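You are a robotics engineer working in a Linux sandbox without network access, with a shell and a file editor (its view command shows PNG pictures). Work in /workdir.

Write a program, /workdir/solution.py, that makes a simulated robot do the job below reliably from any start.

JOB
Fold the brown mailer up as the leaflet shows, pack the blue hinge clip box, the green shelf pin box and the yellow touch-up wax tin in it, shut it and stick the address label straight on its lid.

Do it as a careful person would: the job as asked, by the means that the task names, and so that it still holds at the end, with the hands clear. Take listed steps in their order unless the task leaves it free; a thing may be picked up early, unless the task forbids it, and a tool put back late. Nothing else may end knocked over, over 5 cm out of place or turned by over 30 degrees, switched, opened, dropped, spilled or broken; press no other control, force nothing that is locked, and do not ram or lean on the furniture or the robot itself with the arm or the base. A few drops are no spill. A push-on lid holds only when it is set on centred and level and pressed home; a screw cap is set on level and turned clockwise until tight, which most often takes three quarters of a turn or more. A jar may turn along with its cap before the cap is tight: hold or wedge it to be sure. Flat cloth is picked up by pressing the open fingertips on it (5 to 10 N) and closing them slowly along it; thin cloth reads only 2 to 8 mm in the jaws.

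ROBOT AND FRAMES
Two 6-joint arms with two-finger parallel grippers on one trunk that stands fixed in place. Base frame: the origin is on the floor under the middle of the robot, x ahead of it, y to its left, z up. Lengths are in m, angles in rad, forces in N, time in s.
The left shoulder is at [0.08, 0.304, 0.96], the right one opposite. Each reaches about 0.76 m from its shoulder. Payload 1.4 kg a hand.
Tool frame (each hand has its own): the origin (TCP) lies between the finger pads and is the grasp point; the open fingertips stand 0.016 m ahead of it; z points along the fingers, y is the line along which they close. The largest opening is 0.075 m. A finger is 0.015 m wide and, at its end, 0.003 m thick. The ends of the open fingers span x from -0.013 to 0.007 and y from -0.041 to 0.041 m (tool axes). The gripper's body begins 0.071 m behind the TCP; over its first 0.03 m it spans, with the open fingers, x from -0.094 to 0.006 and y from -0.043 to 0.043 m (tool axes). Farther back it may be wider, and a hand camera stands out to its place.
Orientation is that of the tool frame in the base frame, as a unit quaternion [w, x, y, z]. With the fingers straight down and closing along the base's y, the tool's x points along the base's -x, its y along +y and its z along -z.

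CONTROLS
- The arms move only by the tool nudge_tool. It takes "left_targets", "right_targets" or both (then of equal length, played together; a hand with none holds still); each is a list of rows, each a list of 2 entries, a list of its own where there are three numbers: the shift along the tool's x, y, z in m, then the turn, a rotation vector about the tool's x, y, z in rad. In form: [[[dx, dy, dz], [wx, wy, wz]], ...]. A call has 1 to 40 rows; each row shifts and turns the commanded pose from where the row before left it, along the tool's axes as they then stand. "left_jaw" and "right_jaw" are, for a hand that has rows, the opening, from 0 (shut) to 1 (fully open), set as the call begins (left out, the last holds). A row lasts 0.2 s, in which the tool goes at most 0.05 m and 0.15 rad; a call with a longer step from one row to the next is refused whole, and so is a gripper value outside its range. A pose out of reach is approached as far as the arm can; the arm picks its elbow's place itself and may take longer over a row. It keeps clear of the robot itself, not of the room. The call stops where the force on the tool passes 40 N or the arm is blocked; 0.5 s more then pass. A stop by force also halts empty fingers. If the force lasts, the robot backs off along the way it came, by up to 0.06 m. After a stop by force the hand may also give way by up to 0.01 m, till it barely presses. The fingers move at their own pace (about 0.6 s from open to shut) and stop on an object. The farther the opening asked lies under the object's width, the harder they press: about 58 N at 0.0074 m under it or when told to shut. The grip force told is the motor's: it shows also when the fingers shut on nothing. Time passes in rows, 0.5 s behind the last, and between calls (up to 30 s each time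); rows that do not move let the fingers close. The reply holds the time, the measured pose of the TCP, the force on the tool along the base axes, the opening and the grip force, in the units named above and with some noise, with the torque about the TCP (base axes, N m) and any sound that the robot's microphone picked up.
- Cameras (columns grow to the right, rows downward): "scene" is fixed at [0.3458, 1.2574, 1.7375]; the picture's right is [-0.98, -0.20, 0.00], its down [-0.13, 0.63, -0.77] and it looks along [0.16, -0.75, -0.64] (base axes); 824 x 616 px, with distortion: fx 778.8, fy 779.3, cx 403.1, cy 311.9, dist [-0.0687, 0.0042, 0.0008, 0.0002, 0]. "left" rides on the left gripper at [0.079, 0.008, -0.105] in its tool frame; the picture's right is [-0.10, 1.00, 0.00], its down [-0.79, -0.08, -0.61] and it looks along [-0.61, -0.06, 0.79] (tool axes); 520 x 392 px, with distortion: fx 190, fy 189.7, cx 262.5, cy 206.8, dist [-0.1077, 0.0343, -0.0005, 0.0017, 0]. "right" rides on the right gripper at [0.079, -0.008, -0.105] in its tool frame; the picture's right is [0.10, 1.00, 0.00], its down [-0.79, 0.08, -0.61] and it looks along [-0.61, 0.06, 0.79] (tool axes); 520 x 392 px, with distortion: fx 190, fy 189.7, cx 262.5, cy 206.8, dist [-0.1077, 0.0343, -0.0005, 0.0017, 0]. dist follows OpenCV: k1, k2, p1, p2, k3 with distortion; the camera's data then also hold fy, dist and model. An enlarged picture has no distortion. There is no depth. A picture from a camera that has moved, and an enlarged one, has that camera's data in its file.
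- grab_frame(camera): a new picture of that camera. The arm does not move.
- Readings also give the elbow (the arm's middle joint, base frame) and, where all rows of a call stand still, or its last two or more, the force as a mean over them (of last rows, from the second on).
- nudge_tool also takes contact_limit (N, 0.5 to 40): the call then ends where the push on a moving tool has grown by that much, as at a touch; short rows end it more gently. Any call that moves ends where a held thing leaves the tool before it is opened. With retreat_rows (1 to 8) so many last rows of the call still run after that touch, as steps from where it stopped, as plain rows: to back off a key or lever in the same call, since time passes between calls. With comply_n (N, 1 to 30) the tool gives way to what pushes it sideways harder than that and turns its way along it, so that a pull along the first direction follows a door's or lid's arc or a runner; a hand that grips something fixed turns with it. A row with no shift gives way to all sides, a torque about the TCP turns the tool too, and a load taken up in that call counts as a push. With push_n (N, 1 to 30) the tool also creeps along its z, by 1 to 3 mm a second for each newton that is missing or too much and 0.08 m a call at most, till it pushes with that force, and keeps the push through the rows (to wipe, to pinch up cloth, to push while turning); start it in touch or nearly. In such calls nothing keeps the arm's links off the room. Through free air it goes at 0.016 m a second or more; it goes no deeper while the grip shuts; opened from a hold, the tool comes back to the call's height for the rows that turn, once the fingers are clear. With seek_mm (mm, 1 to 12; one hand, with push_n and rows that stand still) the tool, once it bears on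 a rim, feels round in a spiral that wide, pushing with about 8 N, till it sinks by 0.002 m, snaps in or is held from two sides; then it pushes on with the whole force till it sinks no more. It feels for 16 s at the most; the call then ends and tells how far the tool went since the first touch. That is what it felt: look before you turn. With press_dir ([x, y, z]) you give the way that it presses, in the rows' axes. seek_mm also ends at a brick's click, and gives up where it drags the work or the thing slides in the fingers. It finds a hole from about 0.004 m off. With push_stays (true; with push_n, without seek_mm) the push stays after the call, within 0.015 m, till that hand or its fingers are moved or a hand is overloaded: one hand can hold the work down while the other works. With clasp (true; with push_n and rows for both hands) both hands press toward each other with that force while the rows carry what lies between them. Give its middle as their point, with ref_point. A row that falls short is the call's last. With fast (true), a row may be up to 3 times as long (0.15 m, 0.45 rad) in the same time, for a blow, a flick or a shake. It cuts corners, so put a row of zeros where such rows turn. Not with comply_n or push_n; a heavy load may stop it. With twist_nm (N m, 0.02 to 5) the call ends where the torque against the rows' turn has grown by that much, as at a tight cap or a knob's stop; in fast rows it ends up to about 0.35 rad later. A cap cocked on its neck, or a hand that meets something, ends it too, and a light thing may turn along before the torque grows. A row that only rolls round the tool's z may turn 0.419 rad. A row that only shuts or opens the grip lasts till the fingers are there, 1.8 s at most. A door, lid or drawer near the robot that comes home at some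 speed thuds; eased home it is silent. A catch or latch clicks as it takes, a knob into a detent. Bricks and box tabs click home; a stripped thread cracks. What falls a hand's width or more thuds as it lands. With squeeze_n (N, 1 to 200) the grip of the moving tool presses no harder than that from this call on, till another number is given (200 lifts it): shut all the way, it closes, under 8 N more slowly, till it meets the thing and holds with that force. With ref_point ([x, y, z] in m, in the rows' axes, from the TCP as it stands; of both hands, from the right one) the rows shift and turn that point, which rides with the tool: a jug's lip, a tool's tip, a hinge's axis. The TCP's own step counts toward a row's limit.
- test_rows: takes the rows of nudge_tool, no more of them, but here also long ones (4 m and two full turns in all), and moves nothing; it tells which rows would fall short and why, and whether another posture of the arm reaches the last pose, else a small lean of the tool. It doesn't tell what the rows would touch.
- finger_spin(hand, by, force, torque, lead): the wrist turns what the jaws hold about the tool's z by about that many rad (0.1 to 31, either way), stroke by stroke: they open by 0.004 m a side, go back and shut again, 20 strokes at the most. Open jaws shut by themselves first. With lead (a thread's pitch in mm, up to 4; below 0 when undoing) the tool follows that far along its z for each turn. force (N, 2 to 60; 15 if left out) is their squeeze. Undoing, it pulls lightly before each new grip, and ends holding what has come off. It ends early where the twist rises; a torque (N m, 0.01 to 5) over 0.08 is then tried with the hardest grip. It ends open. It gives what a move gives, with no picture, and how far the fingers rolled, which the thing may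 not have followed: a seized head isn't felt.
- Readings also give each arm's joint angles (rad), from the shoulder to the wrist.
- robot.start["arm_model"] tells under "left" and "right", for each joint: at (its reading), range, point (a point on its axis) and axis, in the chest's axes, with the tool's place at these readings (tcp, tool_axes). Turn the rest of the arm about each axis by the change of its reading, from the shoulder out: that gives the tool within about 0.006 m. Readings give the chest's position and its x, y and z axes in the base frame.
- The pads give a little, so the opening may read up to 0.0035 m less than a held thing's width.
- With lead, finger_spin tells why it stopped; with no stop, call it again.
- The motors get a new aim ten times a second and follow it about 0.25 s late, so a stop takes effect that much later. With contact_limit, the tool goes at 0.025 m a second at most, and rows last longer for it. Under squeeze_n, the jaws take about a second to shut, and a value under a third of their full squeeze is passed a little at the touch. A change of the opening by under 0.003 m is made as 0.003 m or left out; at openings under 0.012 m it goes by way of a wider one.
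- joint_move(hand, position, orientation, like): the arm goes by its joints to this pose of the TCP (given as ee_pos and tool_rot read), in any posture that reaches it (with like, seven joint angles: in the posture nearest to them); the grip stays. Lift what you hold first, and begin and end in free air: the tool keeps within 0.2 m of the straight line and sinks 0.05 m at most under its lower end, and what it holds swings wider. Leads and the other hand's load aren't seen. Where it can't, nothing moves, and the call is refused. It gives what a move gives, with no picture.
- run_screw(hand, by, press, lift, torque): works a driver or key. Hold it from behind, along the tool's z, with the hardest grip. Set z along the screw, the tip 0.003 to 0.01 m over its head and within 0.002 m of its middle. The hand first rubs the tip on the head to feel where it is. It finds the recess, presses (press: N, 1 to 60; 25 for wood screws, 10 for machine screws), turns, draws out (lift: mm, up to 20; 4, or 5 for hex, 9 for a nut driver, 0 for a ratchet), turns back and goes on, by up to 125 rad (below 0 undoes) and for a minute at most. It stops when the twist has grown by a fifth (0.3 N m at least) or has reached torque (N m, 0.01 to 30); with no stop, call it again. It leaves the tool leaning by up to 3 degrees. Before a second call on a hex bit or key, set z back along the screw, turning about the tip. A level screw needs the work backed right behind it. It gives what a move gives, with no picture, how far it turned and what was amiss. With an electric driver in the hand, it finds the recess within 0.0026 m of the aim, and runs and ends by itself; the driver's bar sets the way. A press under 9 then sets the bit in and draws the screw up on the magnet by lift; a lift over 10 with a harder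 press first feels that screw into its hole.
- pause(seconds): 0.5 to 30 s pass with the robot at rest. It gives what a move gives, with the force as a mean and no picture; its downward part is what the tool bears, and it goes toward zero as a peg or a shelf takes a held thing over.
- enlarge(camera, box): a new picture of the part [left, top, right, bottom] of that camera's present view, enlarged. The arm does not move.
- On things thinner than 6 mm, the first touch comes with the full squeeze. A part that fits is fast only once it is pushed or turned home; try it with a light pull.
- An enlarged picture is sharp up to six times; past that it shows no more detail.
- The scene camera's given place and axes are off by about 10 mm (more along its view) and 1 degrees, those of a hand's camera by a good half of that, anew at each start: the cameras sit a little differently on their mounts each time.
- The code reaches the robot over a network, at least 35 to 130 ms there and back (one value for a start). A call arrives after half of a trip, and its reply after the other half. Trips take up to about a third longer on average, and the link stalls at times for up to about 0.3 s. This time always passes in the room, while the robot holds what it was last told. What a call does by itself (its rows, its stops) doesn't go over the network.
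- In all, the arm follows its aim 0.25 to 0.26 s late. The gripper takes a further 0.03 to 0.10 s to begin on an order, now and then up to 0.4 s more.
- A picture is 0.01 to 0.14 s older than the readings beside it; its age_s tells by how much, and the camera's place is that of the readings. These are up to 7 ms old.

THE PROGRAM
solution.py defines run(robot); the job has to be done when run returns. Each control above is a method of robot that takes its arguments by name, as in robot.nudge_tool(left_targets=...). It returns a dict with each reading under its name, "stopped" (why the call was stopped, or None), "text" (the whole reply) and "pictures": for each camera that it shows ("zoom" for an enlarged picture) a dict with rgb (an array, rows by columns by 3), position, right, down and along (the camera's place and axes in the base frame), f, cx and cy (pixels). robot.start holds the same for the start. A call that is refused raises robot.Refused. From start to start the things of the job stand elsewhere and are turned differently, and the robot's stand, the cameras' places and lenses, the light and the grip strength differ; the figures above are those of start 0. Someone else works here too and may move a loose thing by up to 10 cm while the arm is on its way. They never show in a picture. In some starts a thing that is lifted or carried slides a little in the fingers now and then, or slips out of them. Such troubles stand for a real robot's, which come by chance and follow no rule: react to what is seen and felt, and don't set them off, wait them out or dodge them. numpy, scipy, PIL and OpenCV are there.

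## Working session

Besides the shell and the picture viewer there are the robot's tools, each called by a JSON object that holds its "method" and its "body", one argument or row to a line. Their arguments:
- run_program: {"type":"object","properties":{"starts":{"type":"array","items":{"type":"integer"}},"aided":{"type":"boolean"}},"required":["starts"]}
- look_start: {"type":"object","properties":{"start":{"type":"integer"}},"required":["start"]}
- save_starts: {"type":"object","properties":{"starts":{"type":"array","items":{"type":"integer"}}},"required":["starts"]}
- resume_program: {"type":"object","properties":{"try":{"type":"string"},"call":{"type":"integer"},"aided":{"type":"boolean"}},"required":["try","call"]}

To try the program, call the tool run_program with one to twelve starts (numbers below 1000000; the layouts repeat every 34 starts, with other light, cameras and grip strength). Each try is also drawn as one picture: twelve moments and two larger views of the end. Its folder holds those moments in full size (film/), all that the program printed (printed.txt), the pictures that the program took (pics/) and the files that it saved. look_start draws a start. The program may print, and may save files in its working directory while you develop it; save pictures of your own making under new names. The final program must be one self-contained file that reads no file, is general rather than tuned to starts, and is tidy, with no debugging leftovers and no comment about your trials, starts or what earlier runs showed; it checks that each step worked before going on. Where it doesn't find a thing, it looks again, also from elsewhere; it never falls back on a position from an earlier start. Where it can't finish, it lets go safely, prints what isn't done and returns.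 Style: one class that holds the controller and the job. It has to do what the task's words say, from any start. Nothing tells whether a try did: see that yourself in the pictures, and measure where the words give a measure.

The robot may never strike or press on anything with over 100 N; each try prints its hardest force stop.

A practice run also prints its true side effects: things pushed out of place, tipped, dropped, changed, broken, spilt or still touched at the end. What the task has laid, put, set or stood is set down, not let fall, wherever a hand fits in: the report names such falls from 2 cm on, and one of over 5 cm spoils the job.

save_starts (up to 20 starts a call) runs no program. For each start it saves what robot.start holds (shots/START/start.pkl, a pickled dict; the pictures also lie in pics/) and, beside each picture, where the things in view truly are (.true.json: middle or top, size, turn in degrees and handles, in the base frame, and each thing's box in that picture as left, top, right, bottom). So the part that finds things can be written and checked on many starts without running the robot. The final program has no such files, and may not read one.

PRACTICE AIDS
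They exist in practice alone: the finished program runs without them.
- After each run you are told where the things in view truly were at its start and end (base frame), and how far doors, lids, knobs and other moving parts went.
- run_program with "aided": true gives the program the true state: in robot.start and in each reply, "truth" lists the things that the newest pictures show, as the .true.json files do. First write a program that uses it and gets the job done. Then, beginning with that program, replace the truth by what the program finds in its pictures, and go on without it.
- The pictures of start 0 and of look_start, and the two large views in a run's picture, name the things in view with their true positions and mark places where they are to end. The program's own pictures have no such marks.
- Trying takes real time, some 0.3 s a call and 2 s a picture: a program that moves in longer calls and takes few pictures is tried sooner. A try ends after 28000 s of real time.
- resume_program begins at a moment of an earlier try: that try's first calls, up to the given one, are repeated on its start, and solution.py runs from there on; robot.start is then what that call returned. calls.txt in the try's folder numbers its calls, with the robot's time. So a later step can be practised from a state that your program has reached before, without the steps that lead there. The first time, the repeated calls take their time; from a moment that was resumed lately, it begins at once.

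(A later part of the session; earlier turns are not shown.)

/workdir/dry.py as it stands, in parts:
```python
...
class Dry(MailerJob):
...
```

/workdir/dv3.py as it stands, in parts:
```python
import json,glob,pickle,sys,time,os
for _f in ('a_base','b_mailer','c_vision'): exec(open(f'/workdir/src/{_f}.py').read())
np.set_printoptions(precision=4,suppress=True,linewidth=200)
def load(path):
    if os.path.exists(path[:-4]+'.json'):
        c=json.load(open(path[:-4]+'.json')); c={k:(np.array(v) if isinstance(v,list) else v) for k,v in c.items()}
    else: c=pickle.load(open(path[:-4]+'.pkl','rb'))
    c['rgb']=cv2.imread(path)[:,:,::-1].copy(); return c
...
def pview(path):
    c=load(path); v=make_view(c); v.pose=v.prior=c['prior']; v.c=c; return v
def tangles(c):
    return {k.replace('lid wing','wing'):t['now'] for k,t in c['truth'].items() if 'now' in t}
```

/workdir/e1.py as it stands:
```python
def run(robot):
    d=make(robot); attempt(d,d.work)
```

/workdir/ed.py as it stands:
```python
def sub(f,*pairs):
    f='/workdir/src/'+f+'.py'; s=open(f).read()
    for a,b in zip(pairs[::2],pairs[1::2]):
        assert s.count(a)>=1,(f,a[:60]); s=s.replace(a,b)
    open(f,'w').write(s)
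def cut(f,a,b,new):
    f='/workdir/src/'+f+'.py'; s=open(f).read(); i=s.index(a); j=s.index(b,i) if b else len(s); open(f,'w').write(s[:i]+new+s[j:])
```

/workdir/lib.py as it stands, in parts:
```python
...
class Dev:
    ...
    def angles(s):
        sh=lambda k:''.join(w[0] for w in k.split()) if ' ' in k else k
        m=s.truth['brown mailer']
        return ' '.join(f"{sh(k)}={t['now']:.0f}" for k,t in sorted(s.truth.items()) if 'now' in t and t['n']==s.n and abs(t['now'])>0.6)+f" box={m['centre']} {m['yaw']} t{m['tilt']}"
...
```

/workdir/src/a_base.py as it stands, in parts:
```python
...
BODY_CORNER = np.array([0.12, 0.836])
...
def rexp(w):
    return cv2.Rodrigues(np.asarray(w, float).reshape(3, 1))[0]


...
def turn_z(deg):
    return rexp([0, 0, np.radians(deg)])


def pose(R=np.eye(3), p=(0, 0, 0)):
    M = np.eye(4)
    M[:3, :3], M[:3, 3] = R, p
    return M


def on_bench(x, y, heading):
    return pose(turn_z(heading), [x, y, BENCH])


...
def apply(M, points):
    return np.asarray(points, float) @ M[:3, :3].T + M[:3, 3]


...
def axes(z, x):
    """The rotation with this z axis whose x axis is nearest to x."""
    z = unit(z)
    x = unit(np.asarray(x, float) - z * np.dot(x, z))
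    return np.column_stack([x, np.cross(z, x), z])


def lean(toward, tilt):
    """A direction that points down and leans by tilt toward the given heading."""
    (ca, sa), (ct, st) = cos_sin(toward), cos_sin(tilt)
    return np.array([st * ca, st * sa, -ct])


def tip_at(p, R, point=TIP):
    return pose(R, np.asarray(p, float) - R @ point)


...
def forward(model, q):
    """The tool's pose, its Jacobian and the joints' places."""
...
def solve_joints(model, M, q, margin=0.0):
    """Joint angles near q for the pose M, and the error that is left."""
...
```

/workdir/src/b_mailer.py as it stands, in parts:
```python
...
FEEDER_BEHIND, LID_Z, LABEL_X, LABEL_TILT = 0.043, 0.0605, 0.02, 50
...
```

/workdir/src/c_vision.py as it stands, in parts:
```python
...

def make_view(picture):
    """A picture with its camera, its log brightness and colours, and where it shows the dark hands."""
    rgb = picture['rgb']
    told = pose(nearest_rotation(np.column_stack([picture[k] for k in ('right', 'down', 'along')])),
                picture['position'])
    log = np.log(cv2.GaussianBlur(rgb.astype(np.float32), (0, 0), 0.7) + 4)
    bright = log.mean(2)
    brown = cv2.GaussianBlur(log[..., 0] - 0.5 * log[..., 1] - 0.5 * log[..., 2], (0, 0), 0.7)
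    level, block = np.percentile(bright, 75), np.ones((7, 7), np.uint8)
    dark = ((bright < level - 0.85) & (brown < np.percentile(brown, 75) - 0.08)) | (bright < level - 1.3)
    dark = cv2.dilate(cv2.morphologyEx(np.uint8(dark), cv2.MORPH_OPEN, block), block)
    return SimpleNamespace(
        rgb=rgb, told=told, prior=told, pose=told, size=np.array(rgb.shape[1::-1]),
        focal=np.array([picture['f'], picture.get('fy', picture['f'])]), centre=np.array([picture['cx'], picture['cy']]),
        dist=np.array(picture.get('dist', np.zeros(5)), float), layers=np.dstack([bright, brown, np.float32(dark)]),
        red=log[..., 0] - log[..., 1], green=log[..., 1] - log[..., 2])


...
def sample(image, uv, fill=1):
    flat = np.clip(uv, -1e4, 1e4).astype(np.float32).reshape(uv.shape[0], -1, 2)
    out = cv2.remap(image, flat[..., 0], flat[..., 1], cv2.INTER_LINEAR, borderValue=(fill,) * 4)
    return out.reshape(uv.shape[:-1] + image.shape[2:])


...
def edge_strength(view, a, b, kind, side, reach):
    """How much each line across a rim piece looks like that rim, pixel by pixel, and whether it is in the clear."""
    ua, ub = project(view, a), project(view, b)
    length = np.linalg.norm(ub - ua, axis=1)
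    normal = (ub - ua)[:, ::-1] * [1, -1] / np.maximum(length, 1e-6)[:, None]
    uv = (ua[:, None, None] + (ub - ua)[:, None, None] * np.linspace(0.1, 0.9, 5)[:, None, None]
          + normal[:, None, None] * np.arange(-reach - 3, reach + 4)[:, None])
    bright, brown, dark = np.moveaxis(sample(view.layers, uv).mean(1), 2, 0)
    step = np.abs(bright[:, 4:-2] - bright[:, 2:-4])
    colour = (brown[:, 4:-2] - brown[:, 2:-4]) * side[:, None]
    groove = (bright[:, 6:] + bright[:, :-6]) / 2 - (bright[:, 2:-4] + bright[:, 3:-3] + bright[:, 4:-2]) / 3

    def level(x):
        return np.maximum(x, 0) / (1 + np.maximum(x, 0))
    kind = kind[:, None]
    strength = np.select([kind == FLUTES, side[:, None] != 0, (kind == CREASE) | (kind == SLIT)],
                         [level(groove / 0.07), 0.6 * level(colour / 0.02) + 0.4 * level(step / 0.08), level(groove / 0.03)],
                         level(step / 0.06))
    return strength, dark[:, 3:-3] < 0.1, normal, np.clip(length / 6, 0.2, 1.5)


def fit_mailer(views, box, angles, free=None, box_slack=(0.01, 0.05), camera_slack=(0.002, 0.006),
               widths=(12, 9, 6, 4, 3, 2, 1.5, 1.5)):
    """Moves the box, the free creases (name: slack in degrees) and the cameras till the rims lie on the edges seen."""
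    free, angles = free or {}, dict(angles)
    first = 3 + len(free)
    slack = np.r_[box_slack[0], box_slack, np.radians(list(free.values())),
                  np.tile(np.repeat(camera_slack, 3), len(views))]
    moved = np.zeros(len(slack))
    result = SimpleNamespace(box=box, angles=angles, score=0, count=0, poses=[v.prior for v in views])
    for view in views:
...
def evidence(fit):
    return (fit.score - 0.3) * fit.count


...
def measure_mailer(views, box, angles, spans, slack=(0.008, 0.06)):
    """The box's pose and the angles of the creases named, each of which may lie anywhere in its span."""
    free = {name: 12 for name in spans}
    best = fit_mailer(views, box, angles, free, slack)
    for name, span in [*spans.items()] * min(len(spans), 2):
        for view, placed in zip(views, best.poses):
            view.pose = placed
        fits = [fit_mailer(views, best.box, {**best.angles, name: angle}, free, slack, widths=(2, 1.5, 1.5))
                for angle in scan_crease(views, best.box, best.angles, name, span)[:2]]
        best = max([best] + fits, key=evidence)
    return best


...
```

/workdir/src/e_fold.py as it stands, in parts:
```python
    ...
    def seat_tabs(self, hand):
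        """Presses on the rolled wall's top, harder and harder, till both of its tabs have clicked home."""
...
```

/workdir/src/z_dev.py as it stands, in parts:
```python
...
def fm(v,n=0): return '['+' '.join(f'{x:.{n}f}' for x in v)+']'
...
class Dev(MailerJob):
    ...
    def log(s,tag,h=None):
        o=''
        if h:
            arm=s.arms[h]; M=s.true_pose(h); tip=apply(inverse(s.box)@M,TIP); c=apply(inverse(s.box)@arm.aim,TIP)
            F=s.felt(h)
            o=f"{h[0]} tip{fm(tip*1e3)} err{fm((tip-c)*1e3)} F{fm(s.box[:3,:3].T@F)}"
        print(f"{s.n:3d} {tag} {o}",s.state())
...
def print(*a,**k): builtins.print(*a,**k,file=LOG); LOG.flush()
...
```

View /workdir/v/a.png

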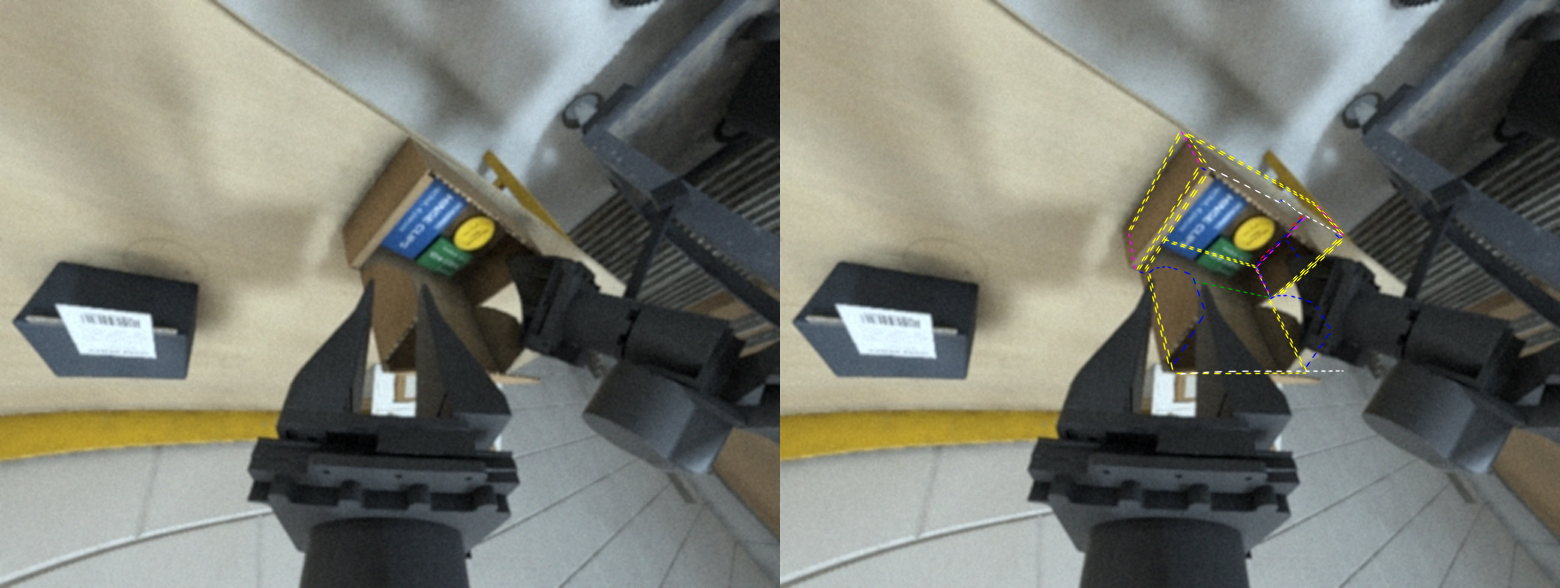

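```bash
cd /workdir && python3 - <<'E'
from ed import *
sub('c_vision',"""    bright, brown, dark = np.moveaxis(sample(view.layers, uv).mean(1), 2, 0)
""","""    samples = sample(view.layers, uv)
    bright, brown, dark = np.moveaxis(samples.mean(1), 2, 0)
    rough = np.abs(np.diff(samples[..., 0], 2, axis=1)).mean(1)
    ripple = rough[:, 3:-3] - np.maximum(rough[:, 6:], rough[:, :-6])
""","[level(groove / 0.07), 0.6","[level(np.maximum(groove / 0.07, ripple / 0.05)), 0.6",
"""    best = fit_mailer(views, box, angles, free, slack)
""","""    best = max((fit_mailer(views, box, angles, free, slack, widths=WIDTHS[first:]) for first in (0, 3, 5)), key=evidence)
""","""               widths=(12, 9, 6, 4, 3, 2, 1.5, 1.5)):""","""               widths=WIDTHS):""",
"""def make_view(picture):""","""WIDTHS = (12, 9, 6, 4, 3, 2, 1.5, 1.5)


def make_view(picture):""")
E
time python3 bm.py 078
```

```text
078_start3/p584_right tf:25/60 lid:5/1 0.73 [-9. -7.  1.]
078_start5/p579_left lw:-1/-30 lid:0/-2 0.76 [-1.  5.  1.]
078_start5/p649_right tf:13/66 lid:-9/3 0.56 [ 0. 28. -6.]
078_start5/p655_right tf:20/66 lid:19/3 0.57 [ 3. 24. -7.]
078_start5/p669_right tf:85/56 lid:91/-1 0.69 [-2. 10. -2.]
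078_start8/p096_left bw:-1/0 lbe:5/12 0.63 [-5. -6.  1.]
100 bw:-1.0±1.1 lbe:-2.4±2.9 fw:0.7±1.5 lfe:0.4±1.5 rbe:-1.3±0.2 rfe:0.5±1.0 riw:-0.7±0.0 liw:1.5±1.8 lid:6.7±19.6 lw:6.5±12.5 rw:-0.1±0.4 tf:-10.8±22.9 score 0.648
real	0m44.287s
user	1m25.387s
sys	0m0.336s
```

```bash
cd /workdir && awk '/== rside/,0' runs/078_start2/log.txt | cut -c1-150 | head -24; echo; awk '/== ears/,0' runs/078_start1/log.txt | cut -c1-150 | head -36; for s in 32 3 5 2; do echo "-- $s"; grep 'lifted\| left \|around\|click\|palm' runs/078_start$s/log.txt | grep -v 'be=\|fe=\|tip\[-[34]\|tip\[-2[456]'| cut -c1-130 | tail -12; done
```

```text
== rside call 408 t=693
414 rim [59.8 -1.1] l tip[-202 0 3] err[0 0 0] F[8 -0 -2]  dbox[1 -1 -1]
415 lifted [29.2 51.6] l tip[-172 1 55] err[-1 1 -0] F[6 0 -4] liw=48 lwt=14 dbox[1 -1 -1]
416 left l tip[-209 2 59] err[-1 2 -1] F[0 -0 1] liw=21 lwt=3 dbox[1 -1 -1]
419 around l tip[-215 -4 33] err[-33 16 7] F[12 4 -9] liw=41 dbox[7 3 -4]
420 shut 0.0 l tip[-187 -12 41] err[-1 8 8] F[1 0 -1] liw=22 dbox[8 3 -4]
424 track 0.62 n233 liw:21 |  dbox[-0 0 0]
428 rim [30.6 -1. ] l tip[-174 -1 5] err[29 -1 2] F[4 -0 -1] liw=34 low=2 lwt=9 dbox[-0 0 0]
429 lifted [ 7.2 30.1] l tip[-150 -5 35] err[18 -5 -15] F[2 -0 -0] bw=90 liw=38 low=19 lwt=12 dbox[-0 0 0]
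430 left l tip[-209 0 52] err[0 0 -3] F[-0 -0 0] liw=22 low=6 lwt=4 dbox[-0 0 0]
433 around l tip[-189 -18 24] err[-7 2 -2] F[2 0 -1] liw=34 low=14 lwt=10 lid=2 dbox[-0 0 0]
434 shut 0.0 l tip[-188 -20 30] err[-2 0 -2] F[1 0 0] liw=29 low=11 lwt=8 dbox[-0 0 0]
438 track 0.60 n239 liw:23 | liw=22 low=14 lwt=10 lw=-31 dbox[-3 0 1]
442 rim [19.4  2.3] l tip[-163 -3 9] err[40 -3 6] F[2 -0 1] liw=34 low=10 dbox[-3 0 1]
443 lifted [ 8.6 30.2] l tip[-151 -5 35] err[17 -5 -15] F[2 -1 -0] liw=37 low=21 dbox[-3 1 1]
444 left l tip[-207 -0 53] err[1 -0 -3] F[-0 -0 2] liw=22 low=7 lwt=4 dbox[-3 1 1]
447 around l tip[-188 -20 24] err[-7 0 -2] F[2 0 -1] liw=33 low=16 lwt=10 dbox[-3 1 1]
448 shut 0.0 l tip[-188 -21 30] err[-2 -1 -2] F[0 -0 1] liw=29 low=13 lwt=7 dbox[-3 1 1]
452 track 0.58 n242 liw:25 | liw=22 low=16 lwt=4 dbox[-4 2 1]
456 rim [29.9 -0.8] l tip[-173 -2 5] err[30 -2 2] F[3 -0 0] liw=33 low=7 lwt=8 dbox[-4 2 1]
457 lifted [ 9.6 31.2] l tip[-152 -4 36] err[15 -4 -14] F[2 -1 -0] liw=35 low=22 lwt=10 dbox[-4 2 1]
458 left l tip[-207 -2 53] err[2 -2 -3] F[-0 0 2] liw=22 low=8 lwt=4 dbox[-4 2 1]
461 around l tip[-188 -19 24] err[-6 1 -2] F[2 0 -0] liw=32 low=17 lwt=9 dbox[-4 2 1]
462 shut 0.0 l tip[-187 -23 30] err[-2 -3 -2] F[0 0 1] liw=29 low=13 lwt=7 dbox[-4 2 1]

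== ears call 283 t=464
289 rim [60.3 -0.5] r tip[203 -3 4] err[0 -3 -0] F[-8 -0 1]  dbox[-2 5 0]
290 lifted [33.2 49.8] r tip[176 -3 54] err[5 -3 -4] F[-6 -0 -1] riw=38 rwt=19 dbox[-2 5 0]
291 left r tip[209 -0 61] err[1 -0 -1] F[0 -0 0] riw=15 rwt=5 dbox[-2 5 0]
294 around r tip[183 -24 23] err[2 -4 -3] F[0 -0 0] riw=18 row=2 rwt=8 dbox[-2 5 0]
295 shut 0.0022 r tip[185 -23 31] err[-0 -3 -1] F[1 -0 1] riw=26 row=6 rwt=12 dbox[-2 5 0]
297 dwelt 0.0026 r tip[99 -23 99] err[-1 -3 -0] F[-2 -0 2] rbe=89 riw=4 row=87 rwt=2 dbox[-2 5 0]
302 over r tip[110 4 67] err[-8 -3 8] F[-1 0 0] riw=16 row=90 rwt=9 dbox[-2 5 0]
304 rolled r tip[71 22 45] err[-5 -4 9] F[-3 2 -3] rbe=108 rfe=108 riw=73 row=92 rwt=47 dbox[-3 5 1]
305 shut 0.0086 37.5 r tip[94 26 36] err[-1 -0 6] F[-1 2 -4] rbe=90 rfe=90 riw=114 row=90 rwt=66 dbox[-3 6 1]
308 rubbed r tip[95 24 19] err[-4 -2 4] F[7 2 -7]  dbox[-3 6 1]
309 palm 8 r tip[95 24 19] err[-4 -2 6] F[7 2 -10]  dbox[-3 6 1]
310 palm 14 r tip[95 23 17] err[-4 -3 4] F[7 2 -14] riw=112 rwt=68 dbox[-3 6 1]
311 palm 19 r tip[95 23 13] err[-4 -3 0] F[8 2 -16] riw=110 rwt=70 dbox[-3 6 1]
315 recog row:49 rwt:41 riw:60 | rbe=87 riw=67 row=61 rwt=39 dbox[-3 6 1]
317 over r tip[110 3 66] err[-8 -4 7] F[-1 0 -0]  dbox[-3 6 1]
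319 rolled r tip[74 15 32] err[-2 -11 -4] F[-2 1 -2] rbe=93 rfe=93 riw=84 row=91 rwt=49 dbox[-3 6 1]
320 shut 0.0086 33.5 r tip[94 21 27] err[-1 -5 -3] F[-0 1 -2] rbe=90 rfe=90 riw=117 rwt=63 dbox[-3 6 1]
323 rubbed r tip[95 20 19] err[-4 -6 4] F[6 3 -8] riw=114 rwt=66 dbox[-3 6 1]
324 palm 8 r tip[95 20 18] err[-4 -6 5] F[7 4 -11]  dbox[-3 6 1]
325 palm 14 r tip[95 19 16] err[-4 -7 3] F[7 4 -14] riw=111 rwt=69 dbox[-3 6 1]
326 palm 19 r tip[96 18 11] err[-3 -8 -2] F[8 3 -17] riw=109 rwt=72 dbox[-3 6 1]
330 recog row:49 rwt:41 riw:61 | rbe=87 rfe=88 riw=69 row=58 rwt=40 dbox[-3 6 1]
332 over r tip[111 4 63] err[-7 -3 4] F[-1 1 -0]  dbox[-3 6 1]
334 rolled r tip[74 16 30] err[-2 -10 -6] F[-2 1 -1] rbe=90 rfe=90 riw=86 row=90 rwt=50 dbox[-3 6 1]
335 shut 0.0086 33.3 r tip[94 21 28] err[-1 -5 -2] F[-0 1 -2] riw=117 rwt=63 dbox[-3 6 1]
338 rubbed r tip[96 20 18] err[-3 -6 3] F[6 3 -8] riw=113 rwt=67 dbox[-3 6 1]
339 palm 8 r tip[95 20 17] err[-4 -6 4] F[7 3 -10] riw=111 rwt=69 dbox[-3 6 1]
340 palm 14 r tip[96 19 16] err[-3 -7 3] F[7 3 -14] riw=109 rwt=71 dbox[-3 6 1]
341 palm 19 r tip[95 19 12] err[-4 -7 -1] F[8 3 -17] riw=105 rwt=75 dbox[-3 6 1]
345 recog row:62 rwt:41 riw:60 | riw=103 dbox[-3 6 1]
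Traceback (most recent call last):
  File "solution.py", line 2084, in attempt
    try: f()
         ~^^
  File "solution.py", line 2007, in work
-- 32
252 lifted [39.3 46.6] r tip[182 -0 50] err[11 -0 -7] F[-7 -0 -4] riw=33 rwt=17 dbox[-4 -1 0]
253 left r tip[209 2 62] err[0 2 -0] F[-0 -0 -1] riw=12 rwt=3 dbox[-4 -1 0]
256 around r tip[185 -22 23] err[4 -2 -3] F[-2 1 -1] riw=15 row=3 rwt=6 dbox[-4 -1 0]
271 palm 8 r tip[98 26 20] err[-1 -0 7] F[7 1 -9] riw=108 rwt=72 dbox[-3 0 0]
272 palm 14 r tip[97 26 19] err[-2 -0 6] F[8 1 -12] riw=101 rwt=79 dbox[-3 0 0]
   !! 273 heard: click, click
273 palm 19 r tip[98 25 14] err[-1 -1 1] F[9 0 -14] bw=86 fw=86 riw=90 rwt=90 dbox[-3 0 0]
300 lifted [37.6 45.2] l tip[-180 1 49] err[-10 1 -5] F[8 -0 -4] liw=35 lwt=16 dbox[-3 1 1]
301 left l tip[-210 -0 58] err[-1 -0 -1] F[0 -0 0] liw=13 lwt=2 dbox[-3 1 1]
304 around l tip[-184 -18 24] err[-3 2 -2] F[1 0 -0] liw=17 low=4 lwt=6 dbox[-3 1 1]
   !! 318 heard: click, click
512 around r tip[302 61 79] err[-0 1 -0] F[-0 0 0]  dbox[-4 1 1]
-- 3
325 palm 19 r tip[97 19 12] err[-2 -7 -1] F[8 3 -17] riw=100 rwt=80 dbox[-5 -5 1]
352 lifted [36.  46.7] l tip[-178 -1 50] err[-8 -1 -4] F[7 -0 -4] liw=40 lwt=15 dbox[-8 -5 1]
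353 left l tip[-210 -1 58] err[-1 -1 -2] F[-0 0 1] liw=16 lwt=2 dbox[-8 -5 1]
356 around l tip[-185 -21 24] err[-3 -1 -2] F[2 1 -1] liw=20 low=4 lwt=5 dbox[-8 -5 1]
371 palm 8 l tip[-89 33 28] err[10 7 15] F[-8 1 -12]  dbox[-10 -4 2]
372 palm 14 l tip[-91 32 24] err[8 6 11] F[-8 0 -14]  dbox[-10 -4 2]
373 palm 19 l tip[-91 33 23] err[8 7 10] F[-8 0 -18]  dbox[-10 -4 2]
   !! 385 heard: click, click
   !! 595 stopped in row 9 (right hand): the held thing left the tool; the commanded pose is now the measured one
621 around r tip[333 -81 138] err[0 0 0] F[-0 3 -2]  dbox[-9 -5 2]
633 around r tip[333 -84 134] err[0 0 0] F[-0 -0 0]  dbox[-9 -5 2]
645 around r tip[332 -83 135] err[0 0 0] F[-0 1 -1]  dbox[-9 -5 2]
-- 5
238 around r tip[187 -19 25] err[5 1 -2] F[-2 1 -2] riw=17 row=3 rwt=6 dbox[-1 9 0]
253 palm 8 r tip[96 28 20] err[-3 2 7] F[7 0 -9] riw=103 rwt=78 dbox[-1 11 1]
   !! 254 heard: click, click
254 palm 14 r tip[95 28 18] err[-4 2 5] F[8 0 -12] bw=86 riw=97 rwt=83 dbox[-1 11 1]
281 lifted [15.8 46.6] l tip[-158 -2 51] err[12 -2 -6] F[3 0 1] liw=40 low=7 lwt=24 dbox[-2 6 0]
282 left l tip[-206 -0 61] err[2 -0 -0] F[-0 0 1] liw=17 low=0 lwt=8 dbox[-2 6 0]
285 around l tip[-182 -22 25] err[-1 -2 -2] F[-1 -1 1] low=2 lwt=10 dbox[-2 6 0]
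300 palm 8 l tip[-89 28 20] err[10 2 7] F[-8 3 -12]  dbox[-3 8 0]
301 palm 14 l tip[-89 27 20] err[10 1 7] F[-8 3 -15]  dbox[-3 8 0]
302 palm 19 l tip[-89 26 16] err[10 -0 3] F[-8 2 -17]  dbox[-3 8 0]
   !! 314 heard: click, click
676 around r tip[262 219 79] err[2 -1 -0] F[-0 -2 2]  dbox[-3 10 -2]
-- 2
416 left l tip[-209 2 59] err[-1 2 -1] F[0 -0 1] liw=21 lwt=3 dbox[1 -1 -1]
419 around l tip[-215 -4 33] err[-33 16 7] F[12 4 -9] liw=41 dbox[7 3 -4]
429 lifted [ 7.2 30.1] l tip[-150 -5 35] err[18 -5 -15] F[2 -0 -0] bw=90 liw=38 low=19 lwt=12 dbox[-0 0 0]
430 left l tip[-209 0 52] err[0 0 -3] F[-0 -0 0] liw=22 low=6 lwt=4 dbox[-0 0 0]
433 around l tip[-189 -18 24] err[-7 2 -2] F[2 0 -1] liw=34 low=14 lwt=10 lid=2 dbox[-0 0 0]
443 lifted [ 8.6 30.2] l tip[-151 -5 35] err[17 -5 -15] F[2 -1 -0] liw=37 low=21 dbox[-3 1 1]
444 left l tip[-207 -0 53] err[1 -0 -3] F[-0 -0 2] liw=22 low=7 lwt=4 dbox[-3 1 1]
447 around l tip[-188 -20 24] err[-7 0 -2] F[2 0 -1] liw=33 low=16 lwt=10 dbox[-3 1 1]
457 lifted [ 9.6 31.2] l tip[-152 -4 36] err[15 -4 -14] F[2 -1 -0] liw=35 low=22 lwt=10 dbox[-4 2 1]
458 left l tip[-207 -2 53] err[2 -2 -3] F[-0 0 2] liw=22 low=8 lwt=4 dbox[-4 2 1]
461 around l tip[-188 -19 24] err[-6 1 -2] F[2 0 -0] liw=32 low=17 lwt=9 dbox[-4 2 1]
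<run_path>.Unfinished: the left side wall does not come up
```

```bash
cd /workdir && for s in 1 2 3 5 8 32; do echo "-- $s"; awk '/== dragged/,/== walls/' runs/078_start$s/log.txt | grep -A4 'push 148' | grep -v '^--' | cut -c1-130 | head -9 | grep -v 'rim\|dwelt'; done; sed -n 1,40p clr.py | cut -c1-220
```

```text
-- 1
157 push 148 l tip[-74 32 35] err[-4 12 3] F[1 -4 -5] bw=137 lbe=-5 lw=-27 lid=-0 dbox[-4 6 0]
160 settled l tip[-68 28 34] err[2 8 2] F[2 -7 -6] bw=142 lbe=-17 lid=-2 dbox[-4 6 0]
165 track 0.64 n293 bw:83 lbe:-3 | bw=83 lbe=-2 lw=-24 lid=-1 rbe=-6 dbox[-4 6 1]
212 push 148 l tip[-47 -22 35] err[3 -2 3] F[0 4 -5] fw=138 lfe=-7 rfe=-6 dbox[-4 7 0]
215 settled l tip[-47 -20 33] err[3 0 1] F[-1 4 -6] fw=142 lfe=-17 rfe=-14 dbox[-4 7 0]
220 track 0.64 n257 fw:82 lfe:5 | fw=84 lfe=-3 rfe=-1 dbox[-1 5 1]
-- 2
197 push 148 l tip[-71 32 32] err[-1 12 -0] F[-0 -4 -4] bw=137 lbe=-4 lw=-30 lid=-0 dbox[0 2 -0]
200 settled l tip[-68 20 35] err[2 -0 3] F[-1 -7 -4] bw=143 lbe=-19 dbox[0 2 -0]
205 track 0.62 n281 bw:83 lbe:-5 | bw=84 lbe=-3 lw=-27 lid=-1 dbox[-1 3 0]
243 push 148 l tip[-48 -27 31] err[2 -7 -1] F[0 4 -5] fw=139 lfe=-7 rfe=-7 dbox[-0 3 -0]
246 settled l tip[-48 -25 29] err[2 -5 -3] F[-1 5 -5] fw=142 lfe=-18 rfe=-16 dbox[-0 3 -0]
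251 track 0.62 n255 fw:89 lfe:1 | fw=84 lfe=-2 rfe=-5 dbox[2 3 -0]
-- 3
146 push 148 l tip[-73 30 35] err[-3 9 3] F[1 -4 -5] bw=138 lbe=-6 dbox[-9 -4 2]
149 settled l tip[-70 26 33] err[0 6 2] F[1 -7 -5] bw=142 lbe=-18 lid=-2 dbox[-9 -4 2]
154 track 0.65 n293 bw:83 lbe:-3 | bw=83 lbe=-2 rbe=-6 dbox[-8 -4 2]
194 push 148 l tip[-49 -20 35] err[1 0 3] F[0 3 -5] fw=138 lfe=-6 rfe=-6 dbox[-10 -4 2]
197 settled l tip[-49 -18 33] err[1 2 1] F[-0 2 -6] fw=141 lfe=-16 rfe=-14 dbox[-10 -4 2]
202 track 0.62 n264 fw:89 lfe:-1 | fw=84 lfe=-2 rfe=-1 dbox[-7 -4 2]
-- 5
 98 push 148 l tip[-81 46 29] err[-11 26 -3] F[1 -6 -3] bw=128 lbe=1 lw=-30 dbox[-3 7 1]
101 settled l tip[-66 21 37] err[4 1 5] F[-1 -8 -5] bw=143 lbe=-20 lid=-3 dbox[-3 7 1]
106 track 0.66 n278 bw:82 lbe:-2 | bw=84 lbe=-3 lw=-24 lid=-1 rbe=-9 dbox[-3 7 0]
144 push 148 l tip[-48 -23 34] err[2 -3 2] F[0 3 -5] fw=138 lfe=-5 rfe=-5 dbox[-3 9 -1]
145 settled l tip[-49 -21 32] err[1 -1 1] F[2 5 -8] fw=140 lfe=-13 rfe=-11 dbox[-3 9 -1]
150 track 0.65 n249 fw:63 lfe:5 | fw=83 lfe=-3 rfe=-1 dbox[-1 7 0]
-- 8
141 push 148 l tip[-72 29 35] err[-2 9 4] F[1 -4 -5] bw=137 lbe=-6 dbox[-4 -8 0]
144 settled l tip[-69 26 34] err[1 6 2] F[1 -7 -6] bw=142 lbe=-17 dbox[-4 -8 0]
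149 track 0.66 n289 bw:83 lbe:-4 | bw=83 lbe=-3 dbox[-3 -8 0]
187 push 148 l tip[-49 -25 34] err[1 -5 2] F[1 4 -7] fw=139 lfe=-8 rfe=-7 dbox[-3 -6 0]
190 settled l tip[-49 -22 30] err[1 -2 -1] F[3 7 -9] fw=144 lfe=-23 rfe=-22 dbox[-3 -6 0]
195 track 0.61 n256 fw:54 lfe:3 | fw=86 lfe=-3 rfe=-10 dbox[-2 -7 0]
-- 32
116 push 148 l tip[-73 31 35] err[-3 11 3] F[1 -4 -6] bw=137 lbe=-5 dbox[-5 -1 1]
119 settled l tip[-68 25 34] err[2 5 3] F[1 -7 -5] bw=142 lbe=-18 lid=-2 dbox[-5 -1 1]
124 track 0.65 n295 bw:83 lbe:-3 | bw=83 lbe=-3 dbox[-5 -0 0]
171 push 148 l tip[-51 -27 32] err[-1 -7 0] F[2 5 -8] fw=138 lfe=-7 rfe=-7 dbox[-3 1 1]
174 settled l tip[-51 -24 29] err[-1 -3 -3] F[4 8 -10] fw=143 lfe=-20 rfe=-19 dbox[-3 1 1]
179 track 0.64 n234 fw:81 lfe:2 | fw=85 lfe=-2 rfe=-8 dbox[-1 -0 0]
# offline clearance / reach checker
import glob,pickle,types
for _f in sorted(glob.glob('/workdir/src/[a-x]_*.py')): pass
exec(''.join(open(f).read() for f in sorted(glob.glob('/workdir/src/[a-x]_*.py'))))
np.set_printoptions(precision=3,suppress=True,linewidth=200)
from scipy.spatial import cKDTree
def fm(v,n=0): return '['+' '.join(f'{x:.{n}f}' for x in v)+']'
def job(x=0.40,y=0.0,h=-90):
    st=pickle.load(open('/workdir/shots/32/start.pkl','rb'))
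    j=MailerJob(types.SimpleNamespace(start=st)); j.box=on_bench(x,y,h); return j
def _box(x0,x1,y0,y1,z0,z1,s=0.004):
    g=np.stack(np.meshgrid(*[np.linspace(a,b,max(2,int((b-a)/s)+1)) for a,b in((x0,x1),(y0,y1),(z0,z1))],indexing='ij'),-1)
    m=np.ones(g.shape[:3],bool); m[1:-1,1:-1,1:-1]=False; return g[m]
def _finger():
    P=[]
    for z in np.arange(0.016,-0.06,-0.002):
        x0=np.interp(-z,[-0.014,0.028,0.04,0.045],[-0.007,-0.05,-0.07,-0.092]); t=np.interp(-z,[-0.016,0.01,0.02,0.04],[0.0025,0.007,0.013,0.025])
        for x in np.linspace(x0,0.006,max(4,int((0.006-x0)/0.003))):
            for y in np.linspace(0,t,2+int(t/0.004)): P.append((x,y,z))
    return np.array(P)
FING=_finger(); a=np.linspace(0,6.28,36)
PARTS=dict(palm=_box(-0.094,0.007,-0.045,0.045,-0.1,-0.06),motor=np.array([(-0.044+0.03*np.cos(t),0.03*np.sin(t),z) for t in a for z in np.arange(-0.22,-0.1,0.005)]),
           cam=np.r_[_box(0.074,0.1,-0.02,0.02,-0.131,-0.1),_box(0.0,0.08,-0.012,0.012,-0.135,-0.12)])
def cloud(M,jaw):
    w=jaw*0.0375; F=FING+[0,w,0]; tip=F[:,2]>0.002
    c=dict(tipP=F[tip],tipM=F[tip]*[1,-1,1],finP=F[~tip],finM=F[~tip]*[1,-1,1],**PARTS); return {k:apply(M,v) for k,v in c.items()}
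def panel_dist(P,fr,hull):
    p=apply(inverse(fr),P); d=np.roll(hull,-1,0)-hull; d/=np.linalg.norm(d,axis=1)[:,None]
    out=np.maximum(0,-(d[:,0]*(p[:,None,1]-hull[:,1])-d[:,1]*(p[:,None,0]-hull[:,0])).min(1))
    return np.hypot(out,p[:,2]-CARD/2).min()-CARD/2
SH=lambda k:''.join(w[0] for w in k.split()) if ' ' in k else k
def clear(j,hand,M,jaw,ang,thr=0.004,other=None,q0=None):
    F=np.zeros(3)
    if isinstance(M,tuple): M,F=M
    c=cloud(inverse(j.box)@M,jaw); fr=panel_frames(ang); o=[]
    for k,P in c.items():
        if P[:,2].min()<thr+0.003: o.append(f'{k}-bench:{P[:,2].min()*1e3:.0f}')
        for n,h in zip(NAMES,HULLS):
            d=panel_dist(P,fr[n],h)
            if d<thr and abs(fr[n][2,2])<0.9999: o.append(f'{k}-{SH(n)}:{d*1e3:.0f}')
```

```bash
cd /workdir && for s in 3 5; do echo "-- $s"; awk '/== rside/,/== sides/' runs/078_start$s/log.txt | sed -n '8,40p' | cut -c1-130 | grep -v 'palm 14\|over'; done;  echo '-- 32'; awk '/== rside/,/== sides/' runs/078_start32/log.txt | sed -n '9,40p' | cut -c1-130; echo '-- 3r'; awk '/== ears/,/== rside/' runs/078_start3/log.txt | sed -n '9,40p' | cut -c1-130 | grep -v 'palm 14\|over'
```

```text
-- 3
366 rolled l tip[-73 25 36] err[3 -1 -0] F[2 0 -2] liw=37 lwt=90 dbox[-8 -4 1]
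367 shut 0.018 29.5 l tip[-89 28 35] err[6 2 5] F[-1 -1 -1] liw=73 dbox[-7 -5 1]
370 rubbed l tip[-88 32 30] err[11 6 15] F[-8 2 -9] liw=75 dbox[-10 -4 2]
371 palm 8 l tip[-89 33 28] err[10 7 15] F[-8 1 -12]  dbox[-10 -4 2]
373 palm 19 l tip[-91 33 23] err[8 7 10] F[-8 0 -18]  dbox[-10 -4 2]
377 recog low:51 lwt:41 liw:57 | lbe=88 liw=44 low=57 lwt=56 dbox[-11 -4 2]
381 rolled l tip[-76 17 27] err[-1 -9 -9] F[2 -0 1] lbe=90 liw=59 low=90 lwt=76 dbox[-10 -4 2]
382 shut 0.0087 35.0 l tip[-96 22 26] err[-1 -4 -4] F[-0 -0 0] liw=107 lwt=73 dbox[-10 -3 2]
   !! 385 heard: click, click
385 rubbed l tip[-99 24 17] err[0 -2 2] F[-7 2 -8] liw=99 lwt=81 dbox[-11 -3 2]
394 track 0.71 n646  |  dbox[-9 -5 2]
== sides call 394 t=670
-- 5
295 rolled l tip[-73 22 36] err[3 -4 -0] F[3 3 -4] liw=33 lwt=96 dbox[-1 7 -1]
296 shut 0.0181 30.6 l tip[-89 25 35] err[6 -1 5] F[-0 1 -3] liw=79 lwt=85 dbox[-1 7 -1]
299 rubbed l tip[-90 27 23] err[9 1 8] F[-7 3 -10] liw=92 lwt=78 dbox[-3 8 0]
300 palm 8 l tip[-89 28 20] err[10 2 7] F[-8 3 -12]  dbox[-3 8 0]
302 palm 19 l tip[-89 26 16] err[10 -0 3] F[-8 2 -17]  dbox[-3 8 0]
306 recog low:51 lwt:42 liw:60 | lbe=88 liw=54 low=58 lwt=52 dbox[-3 7 0]
310 rolled l tip[-76 14 27] err[-1 -12 -9] F[2 2 -2] lbe=90 liw=69 low=90 lwt=68 dbox[-3 8 0]
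311 shut 0.0086 32.1 l tip[-97 19 26] err[-2 -7 -4] F[0 2 -3] liw=111 dbox[-2 8 0]
   !! 314 heard: click, click
314 rubbed l tip[-98 18 18] err[1 -8 3] F[-6 5 -10] liw=99 lwt=81 dbox[-3 8 0]
323 track 0.73 n595  |  dbox[-1 7 1]
== sides call 323 t=583
-- 32
314 rolled l tip[-72 26 36] err[3 -0 0] F[2 -1 -1] liw=31 lwt=96 dbox[-3 1 -0]
315 shut 0.0181 30.3 l tip[-88 28 35] err[7 2 5] F[-1 -1 -1] liw=74 lwt=88 dbox[-2 1 -0]
   !! 318 heard: click, click
318 rubbed l tip[-98 29 19] err[1 3 4] F[-7 -0 -6] liw=94 lwt=86 dbox[-7 2 1]
327 track 0.75 n607  | bw=89 dbox[-3 0 0]
== sides call 327 t=575
-- 3r
288 rolled r tip[70 25 46] err[-6 -1 10] F[-2 1 -3] bw=81 rbe=108 rfe=109 riw=77 row=93 rwt=43 dbox[-9 -7 2]
289 shut 0.0085 31.9 r tip[93 30 38] err[-1 4 8] F[-0 0 -2] rbe=90 rfe=90 riw=117 row=90 rwt=63 dbox[-9 -7 2]
292 rubbed r tip[95 28 21] err[-4 2 6] F[7 1 -6]  dbox[-7 -6 1]
293 palm 8 r tip[96 27 20] err[-3 1 7] F[7 1 -9]  dbox[-7 -6 1]
295 palm 19 r tip[96 26 14] err[-3 0 1] F[8 1 -15] riw=112 rwt=68 dbox[-7 -6 1]
299 recog row:50 rwt:41 riw:60 | bw=82 rbe=87 riw=68 row=63 rwt=39 dbox[-7 -6 1]
303 rolled r tip[74 16 28] err[-2 -10 -8] F[-2 0 -0] rbe=90 riw=86 row=90 rwt=49 dbox[-7 -6 1]
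304 shut 0.0085 34.9 r tip[94 22 25] err[-1 -4 -5] F[1 -0 0] riw=118 rwt=62 dbox[-8 -6 2]
307 rubbed r tip[97 22 19] err[-2 -4 4] F[7 2 -6] riw=115 rwt=65 dbox[-6 -6 1]
308 palm 8 r tip[97 22 19] err[-2 -4 6] F[7 2 -9] riw=113 rwt=66 dbox[-6 -6 1]
310 palm 19 r tip[97 20 12] err[-2 -6 -1] F[8 3 -16] riw=108 rwt=72 dbox[-6 -6 1]
314 recog row:68 rwt:3 riw:9 |  dbox[-6 -6 1]
318 rolled r tip[75 16 27] err[-0 -10 -9] F[-2 0 -0] riw=86 rwt=49 dbox[-6 -6 1]
319 shut 0.0086 35.3 r tip[95 23 25] err[0 -3 -5] F[0 0 -0] riw=117 rwt=63 dbox[-6 -6 2]
322 rubbed r tip[97 21 19] err[-2 -5 4] F[7 2 -7] riw=112 rwt=68 dbox[-6 -5 1]
323 palm 8 r tip[96 21 19] err[-3 -5 6] F[7 3 -10] riw=110 rwt=70 dbox[-5 -5 1]
   !! 325 heard: click, click
325 palm 19 r tip[97 19 12] err[-2 -7 -1] F[8 3 -17] riw=100 rwt=80 dbox[-5 -5 1]
334 track 0.69 n636  | bw=88 fw=88 riw=90 rwt=90 dbox[-9 -8 1]
339 slid l tip[-50 -59 36] err[-5 -1 0] F[1 0 -0] fw=90 dbox[-16 -6 1]
345 track 0.68 n646  |  dbox[-8 -5 1]
== rside call 345 t=582
```

```bash
cd /workdir && cat > t10.py <<'E'
exec(open('dv3.py').read())
import re
G=((90,75,105),(58,40,65),(57,54,48),(50,3,9),(15,7,22),(0,4,16),(0,0,0))
for d in sorted(glob.glob('runs/078_*')):
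  for l in open(d+'/log.txt'):
    m=re.match(r' *(\d+) (recog|track .* [lr]iw:)',l)
    if not m: continue
    f=glob.glob(f'{d}/p{int(m[1]):03d}_*.png')[0]; v=pview(f); c=v.c; h=c['cam']; N=[f'{h} {p}' for p in('outer wall','wall top','inner wall')]; T=tangles(c)
    o=[]
    for g in G:
        F=max((fit_mailer([v],c['box'],{**c['angles'],**dict(zip(N,g))},dict(zip(N,(8,4,8))),(0.008,0.06),widths=WIDTHS[k:]) for k in (2,4)),key=evidence); o.append((evidence(F),[round(F.angles[n]) for n in N]))
    o.sort(reverse=True); print(f[9:-4],[round(T[n]) for n in N],' '.join(f'{e:.0f}{a}' for e,a in o[:3]))
E
python3 t10.py
```

```text
start1/p315_right [61, 39, 67] 68[49, 52, 48] 63[50, 38, 63] 41[52, 5, 15]
start1/p330_right [58, 40, 69] 67[49, 52, 49] 63[50, 38, 63] 45[52, 5, 15]
start1/p345_right [90, 76, 103] 82[90, 75, 105] 68[61, 53, 47] 65[62, 38, 62]
start2/p344_right [0, -1, 1] 82[1, 0, -2] 81[-1, 1, 5] 80[-1, 3, 6]
start2/p377_right [59, 39, 52] 60[50, 51, 41] 59[50, 37, 56] 35[46, 5, 13]
start2/p424_left [0, 3, 22] 78[0, 6, 17] 78[0, 4, 17] 77[2, 3, 12]
start2/p438_left [14, 10, 22] 80[3, 3, 13] 80[2, 5, 17] 79[1, 4, 17]
start2/p452_left [16, 4, 22] 75[4, 3, 13] 75[2, 4, 17] 74[3, 6, 17]
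start2/p466_left [18, 4, 22] 77[5, 3, 15] 77[4, 5, 18] 76[4, 6, 18]
start3/p299_right [63, 39, 68] 69[50, 52, 47] 64[51, 38, 63] 45[54, 5, 14]
start3/p314_right [90, 71, 108] 88[90, 75, 105] 70[47, 5, 17] 68[63, 51, 42]
start3/p377_left [57, 56, 44] 63[51, 52, 46] 58[52, 38, 61] 46[53, 5, 14]
start5/p306_left [58, 52, 54] 62[52, 54, 48] 57[52, 40, 63] 44[53, 4, 13]
```

```bash
cd /workdir
cat > t11.py <<'E'
exec(open('dry.py').read())
import json
def truth(s):
    th={}
    for f in glob.glob(f'/workdir/shots/{s%34}/pics/*.true.json'):
        for t in json.load(open(f))['things']: th[t['name']]=t
    return th
def R(cam,psi): return axes(lean(90,LABEL_TILT),[cam,0,0])@rexp([0,np.radians(psi*cam),0])
def marg(j,M):
    m=j.arms['right'].model; q,e=solve_joints(m,M,m.at,0.0); P=forward(m,q)[2]
    balls=((P[3],0.098),(P[4],0.104),(apply(M,[0.087,0,-0.118]),0.06),(apply(M,[-0.09,0,-0.08]),0.1))
    b=min(np.linalg.norm(np.maximum(p[::2]-BODY_CORNER,0))-r-0.01 for p,r in balls)
    return -1 if e>0.001 else min(np.minimum(q-m.limits[:,0],m.limits[:,1]-q).min(),b*10,2.95-q[2])
for s in range(34):
    t=truth(s)['address label']; j=Dry(); L=pose(turn_z(t['yaw']),t['centre']); o=[]
    for cam in(1,-1):
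        o.append(' '.join(f"{min(marg(j,L@tip_at([0,y,z],R(cam,psi))) for y,z in((-0.07,0.09),(-0.055,0),(-0.026,0.004),(-0.01,0.07))):5.2f}" for psi in(-40,-20,0,20,40)))
    print(s,fm(np.array(t['centre'][:2])*1e3),f"{t['yaw']:4.0f}",' | '.join(o))
for h in (-88,-70):
  for y in (-0.02,0.06,0.14):
    B=on_bench(0.44,y,h); print('lay',h,y,' | '.join(' '.join(f"{min(marg(j,B@tip_at([0.02,y,z],R(cam,psi))) for y,z in((-0.007,0.17),(-0.026,0.07),(-0.066,0.1))):5.2f}" for psi in(-40,-20,0,20,40)) for cam in(1,-1)))
E
python3 t11.py
```

```text
0 [419 -206]  -62 -1.00 -1.00 -0.05  0.00  0.22 |  0.48  0.43  0.12 -0.05 -0.04
1 [341 -273]  -97 -1.00 -1.00 -1.00  0.06  0.13 | -0.03 -1.00 -1.00 -1.00 -1.00
2 [475 -230]  -59 -1.00 -1.00  0.12  0.13  0.24 |  0.41  0.65  0.42  0.19  0.11
3 [353 -305]  -70 -1.00 -1.00 -1.00 -1.00 -1.00 |  0.30  0.27  0.03 -1.00 -1.00
4 [463 -364] -104  0.20  0.09  0.17  0.39  0.49 |  0.50  0.24  0.10  0.14 -1.00
5 [650 -299]  -87  0.20  0.39  0.51  0.60  0.65 |  0.58  0.70  0.59  0.50  0.36
6 [366 -250] -123 -1.00  0.07  0.23  0.35 -1.00 | -1.00 -1.00 -1.00 -1.00 -1.00
7 [401 -240]  -56 -1.00 -1.00 -1.00 -1.00 -0.03 |  0.29  0.60  0.21 -0.07 -1.00
8 [487 -321]  -54 -1.00 -1.00 -1.00 -1.00  0.12 | -1.00  0.50  0.74  0.40  0.17
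9 [508 -137] -121  0.47  0.79  0.69 -1.00 -1.00 | -1.00 -1.00 -1.00 -1.00 -1.00
10 [398 -235]  -90 -0.10 -1.00  0.00  0.31  0.48 |  0.19 -0.07 -1.00 -1.00 -1.00
11 [475 -221]  -92  0.16  0.15  0.30  0.59  0.48 |  0.39  0.20  0.15  0.05 -1.00
12 [356 -330]  -72 -1.00 -1.00 -1.00 -1.00 -1.00 |  0.25  0.29  0.09 -1.00 -1.00
13 [445 -311]  -73 -1.00 -1.00  0.02  0.01  0.17 |  0.48  0.59  0.25  0.03 -0.02
14 [410 -239] -106 -1.00 -0.02  0.27  0.61  0.24 | -0.03 -1.00 -1.00 -1.00 -1.00
15 [378 -259] -101 -1.00 -1.00  0.04  0.41  0.40 | -0.02 -1.00 -1.00 -1.00 -1.00
16 [357 -288]  -74 -1.00 -1.00 -1.00 -1.00 -0.05 |  0.39  0.26 -0.09 -1.00 -1.00
17 [330 -253]  -93 -1.00 -1.00 -1.00 -0.10 -0.12 | -0.05 -1.00 -1.00 -1.00 -1.00
18 [511 -230]  -55 -1.00 -1.00  0.02  0.22  0.31 |  0.20  0.63  0.63  0.36  0.24
19 [332 -193] -128 -0.23 -0.19  0.03  0.04 -1.00 | -1.00 -1.00 -1.00 -1.00 -1.00
20 [481 -259]  -71 -1.00  0.03  0.15  0.20  0.38 |  0.48  0.61  0.31  0.15  0.16
21 [370 -344]  -74 -1.00 -1.00 -1.00 -1.00 -1.00 |  0.26  0.37  0.12 -1.00 -1.00
22 [372 -203] -114 -1.00  0.10  0.27  0.39 -1.00 | -1.00 -1.00 -1.00 -1.00 -1.00
23 [454 -233] -106  0.01  0.14  0.41  0.62  0.25 |  0.12  0.03 -1.00 -1.00 -1.00
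24 [505 -356]  -82 -1.00  0.01  0.26  0.28  0.43 |  0.48  0.71  0.43  0.26  0.25
25 [526 -270]  -99  0.34  0.33  0.48  0.75  0.48 |  0.54  0.38  0.33  0.10 -1.00
26 [634 -223]  -94  0.55  0.63  0.73  0.82  0.41 |  0.55  0.46  0.36  0.20 -1.00
27 [412 -392]  -55 -1.00 -1.00 -1.00 -1.00 -1.00 | -1.00  0.20  0.60  0.35  0.03
28 [403 -402]  -64 -1.00 -1.00 -1.00 -1.00 -1.00 | -1.00  0.38  0.52  0.21 -0.07
29 [515 -344]  -60 -1.00 -1.00 -1.00  0.03  0.17 | -1.00  0.61  0.79  0.47  0.27
30 [372 -323] -106 -1.00 -1.00 -0.08  0.25  0.48 |  0.08 -1.00 -1.00 -1.00 -1.00
31 [485 -260]  -56 -1.00 -1.00 -1.00  0.14  0.18 |  0.14  0.62  0.56  0.27  0.13
32 [525 -321] -111  0.30  0.35  0.54  0.69  0.48 |  0.44  0.33  0.21 -1.00 -1.00
33 [473 -174]  -63 -1.00  0.14  0.19  0.26  0.47 |  0.48  0.57  0.31  0.18  0.22
lay -88 -0.02  0.24  0.43  0.76  0.62 -1.00 |  0.23  0.11 -1.00 -1.00 -1.00
lay -88 0.06  0.49  0.70  0.76  0.42 -1.00 |  0.09 -1.00 -1.00 -1.00 -1.00
lay -88 0.14  0.68  0.70  0.70 -1.00 -1.00 |  0.00 -1.00 -1.00 -1.00 -1.00
lay -70 -0.02  0.30  0.31  0.47  0.69  0.48 |  0.49  0.33  0.31  0.07 -1.00
lay -70 0.06  0.46  0.55  0.68  0.65  0.30 |  0.40  0.31  0.16 -1.00 -1.00
lay -70 0.14  0.71  0.70  0.68  0.52 -1.00 |  0.27  0.20  0.05 -1.00 -1.00
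```

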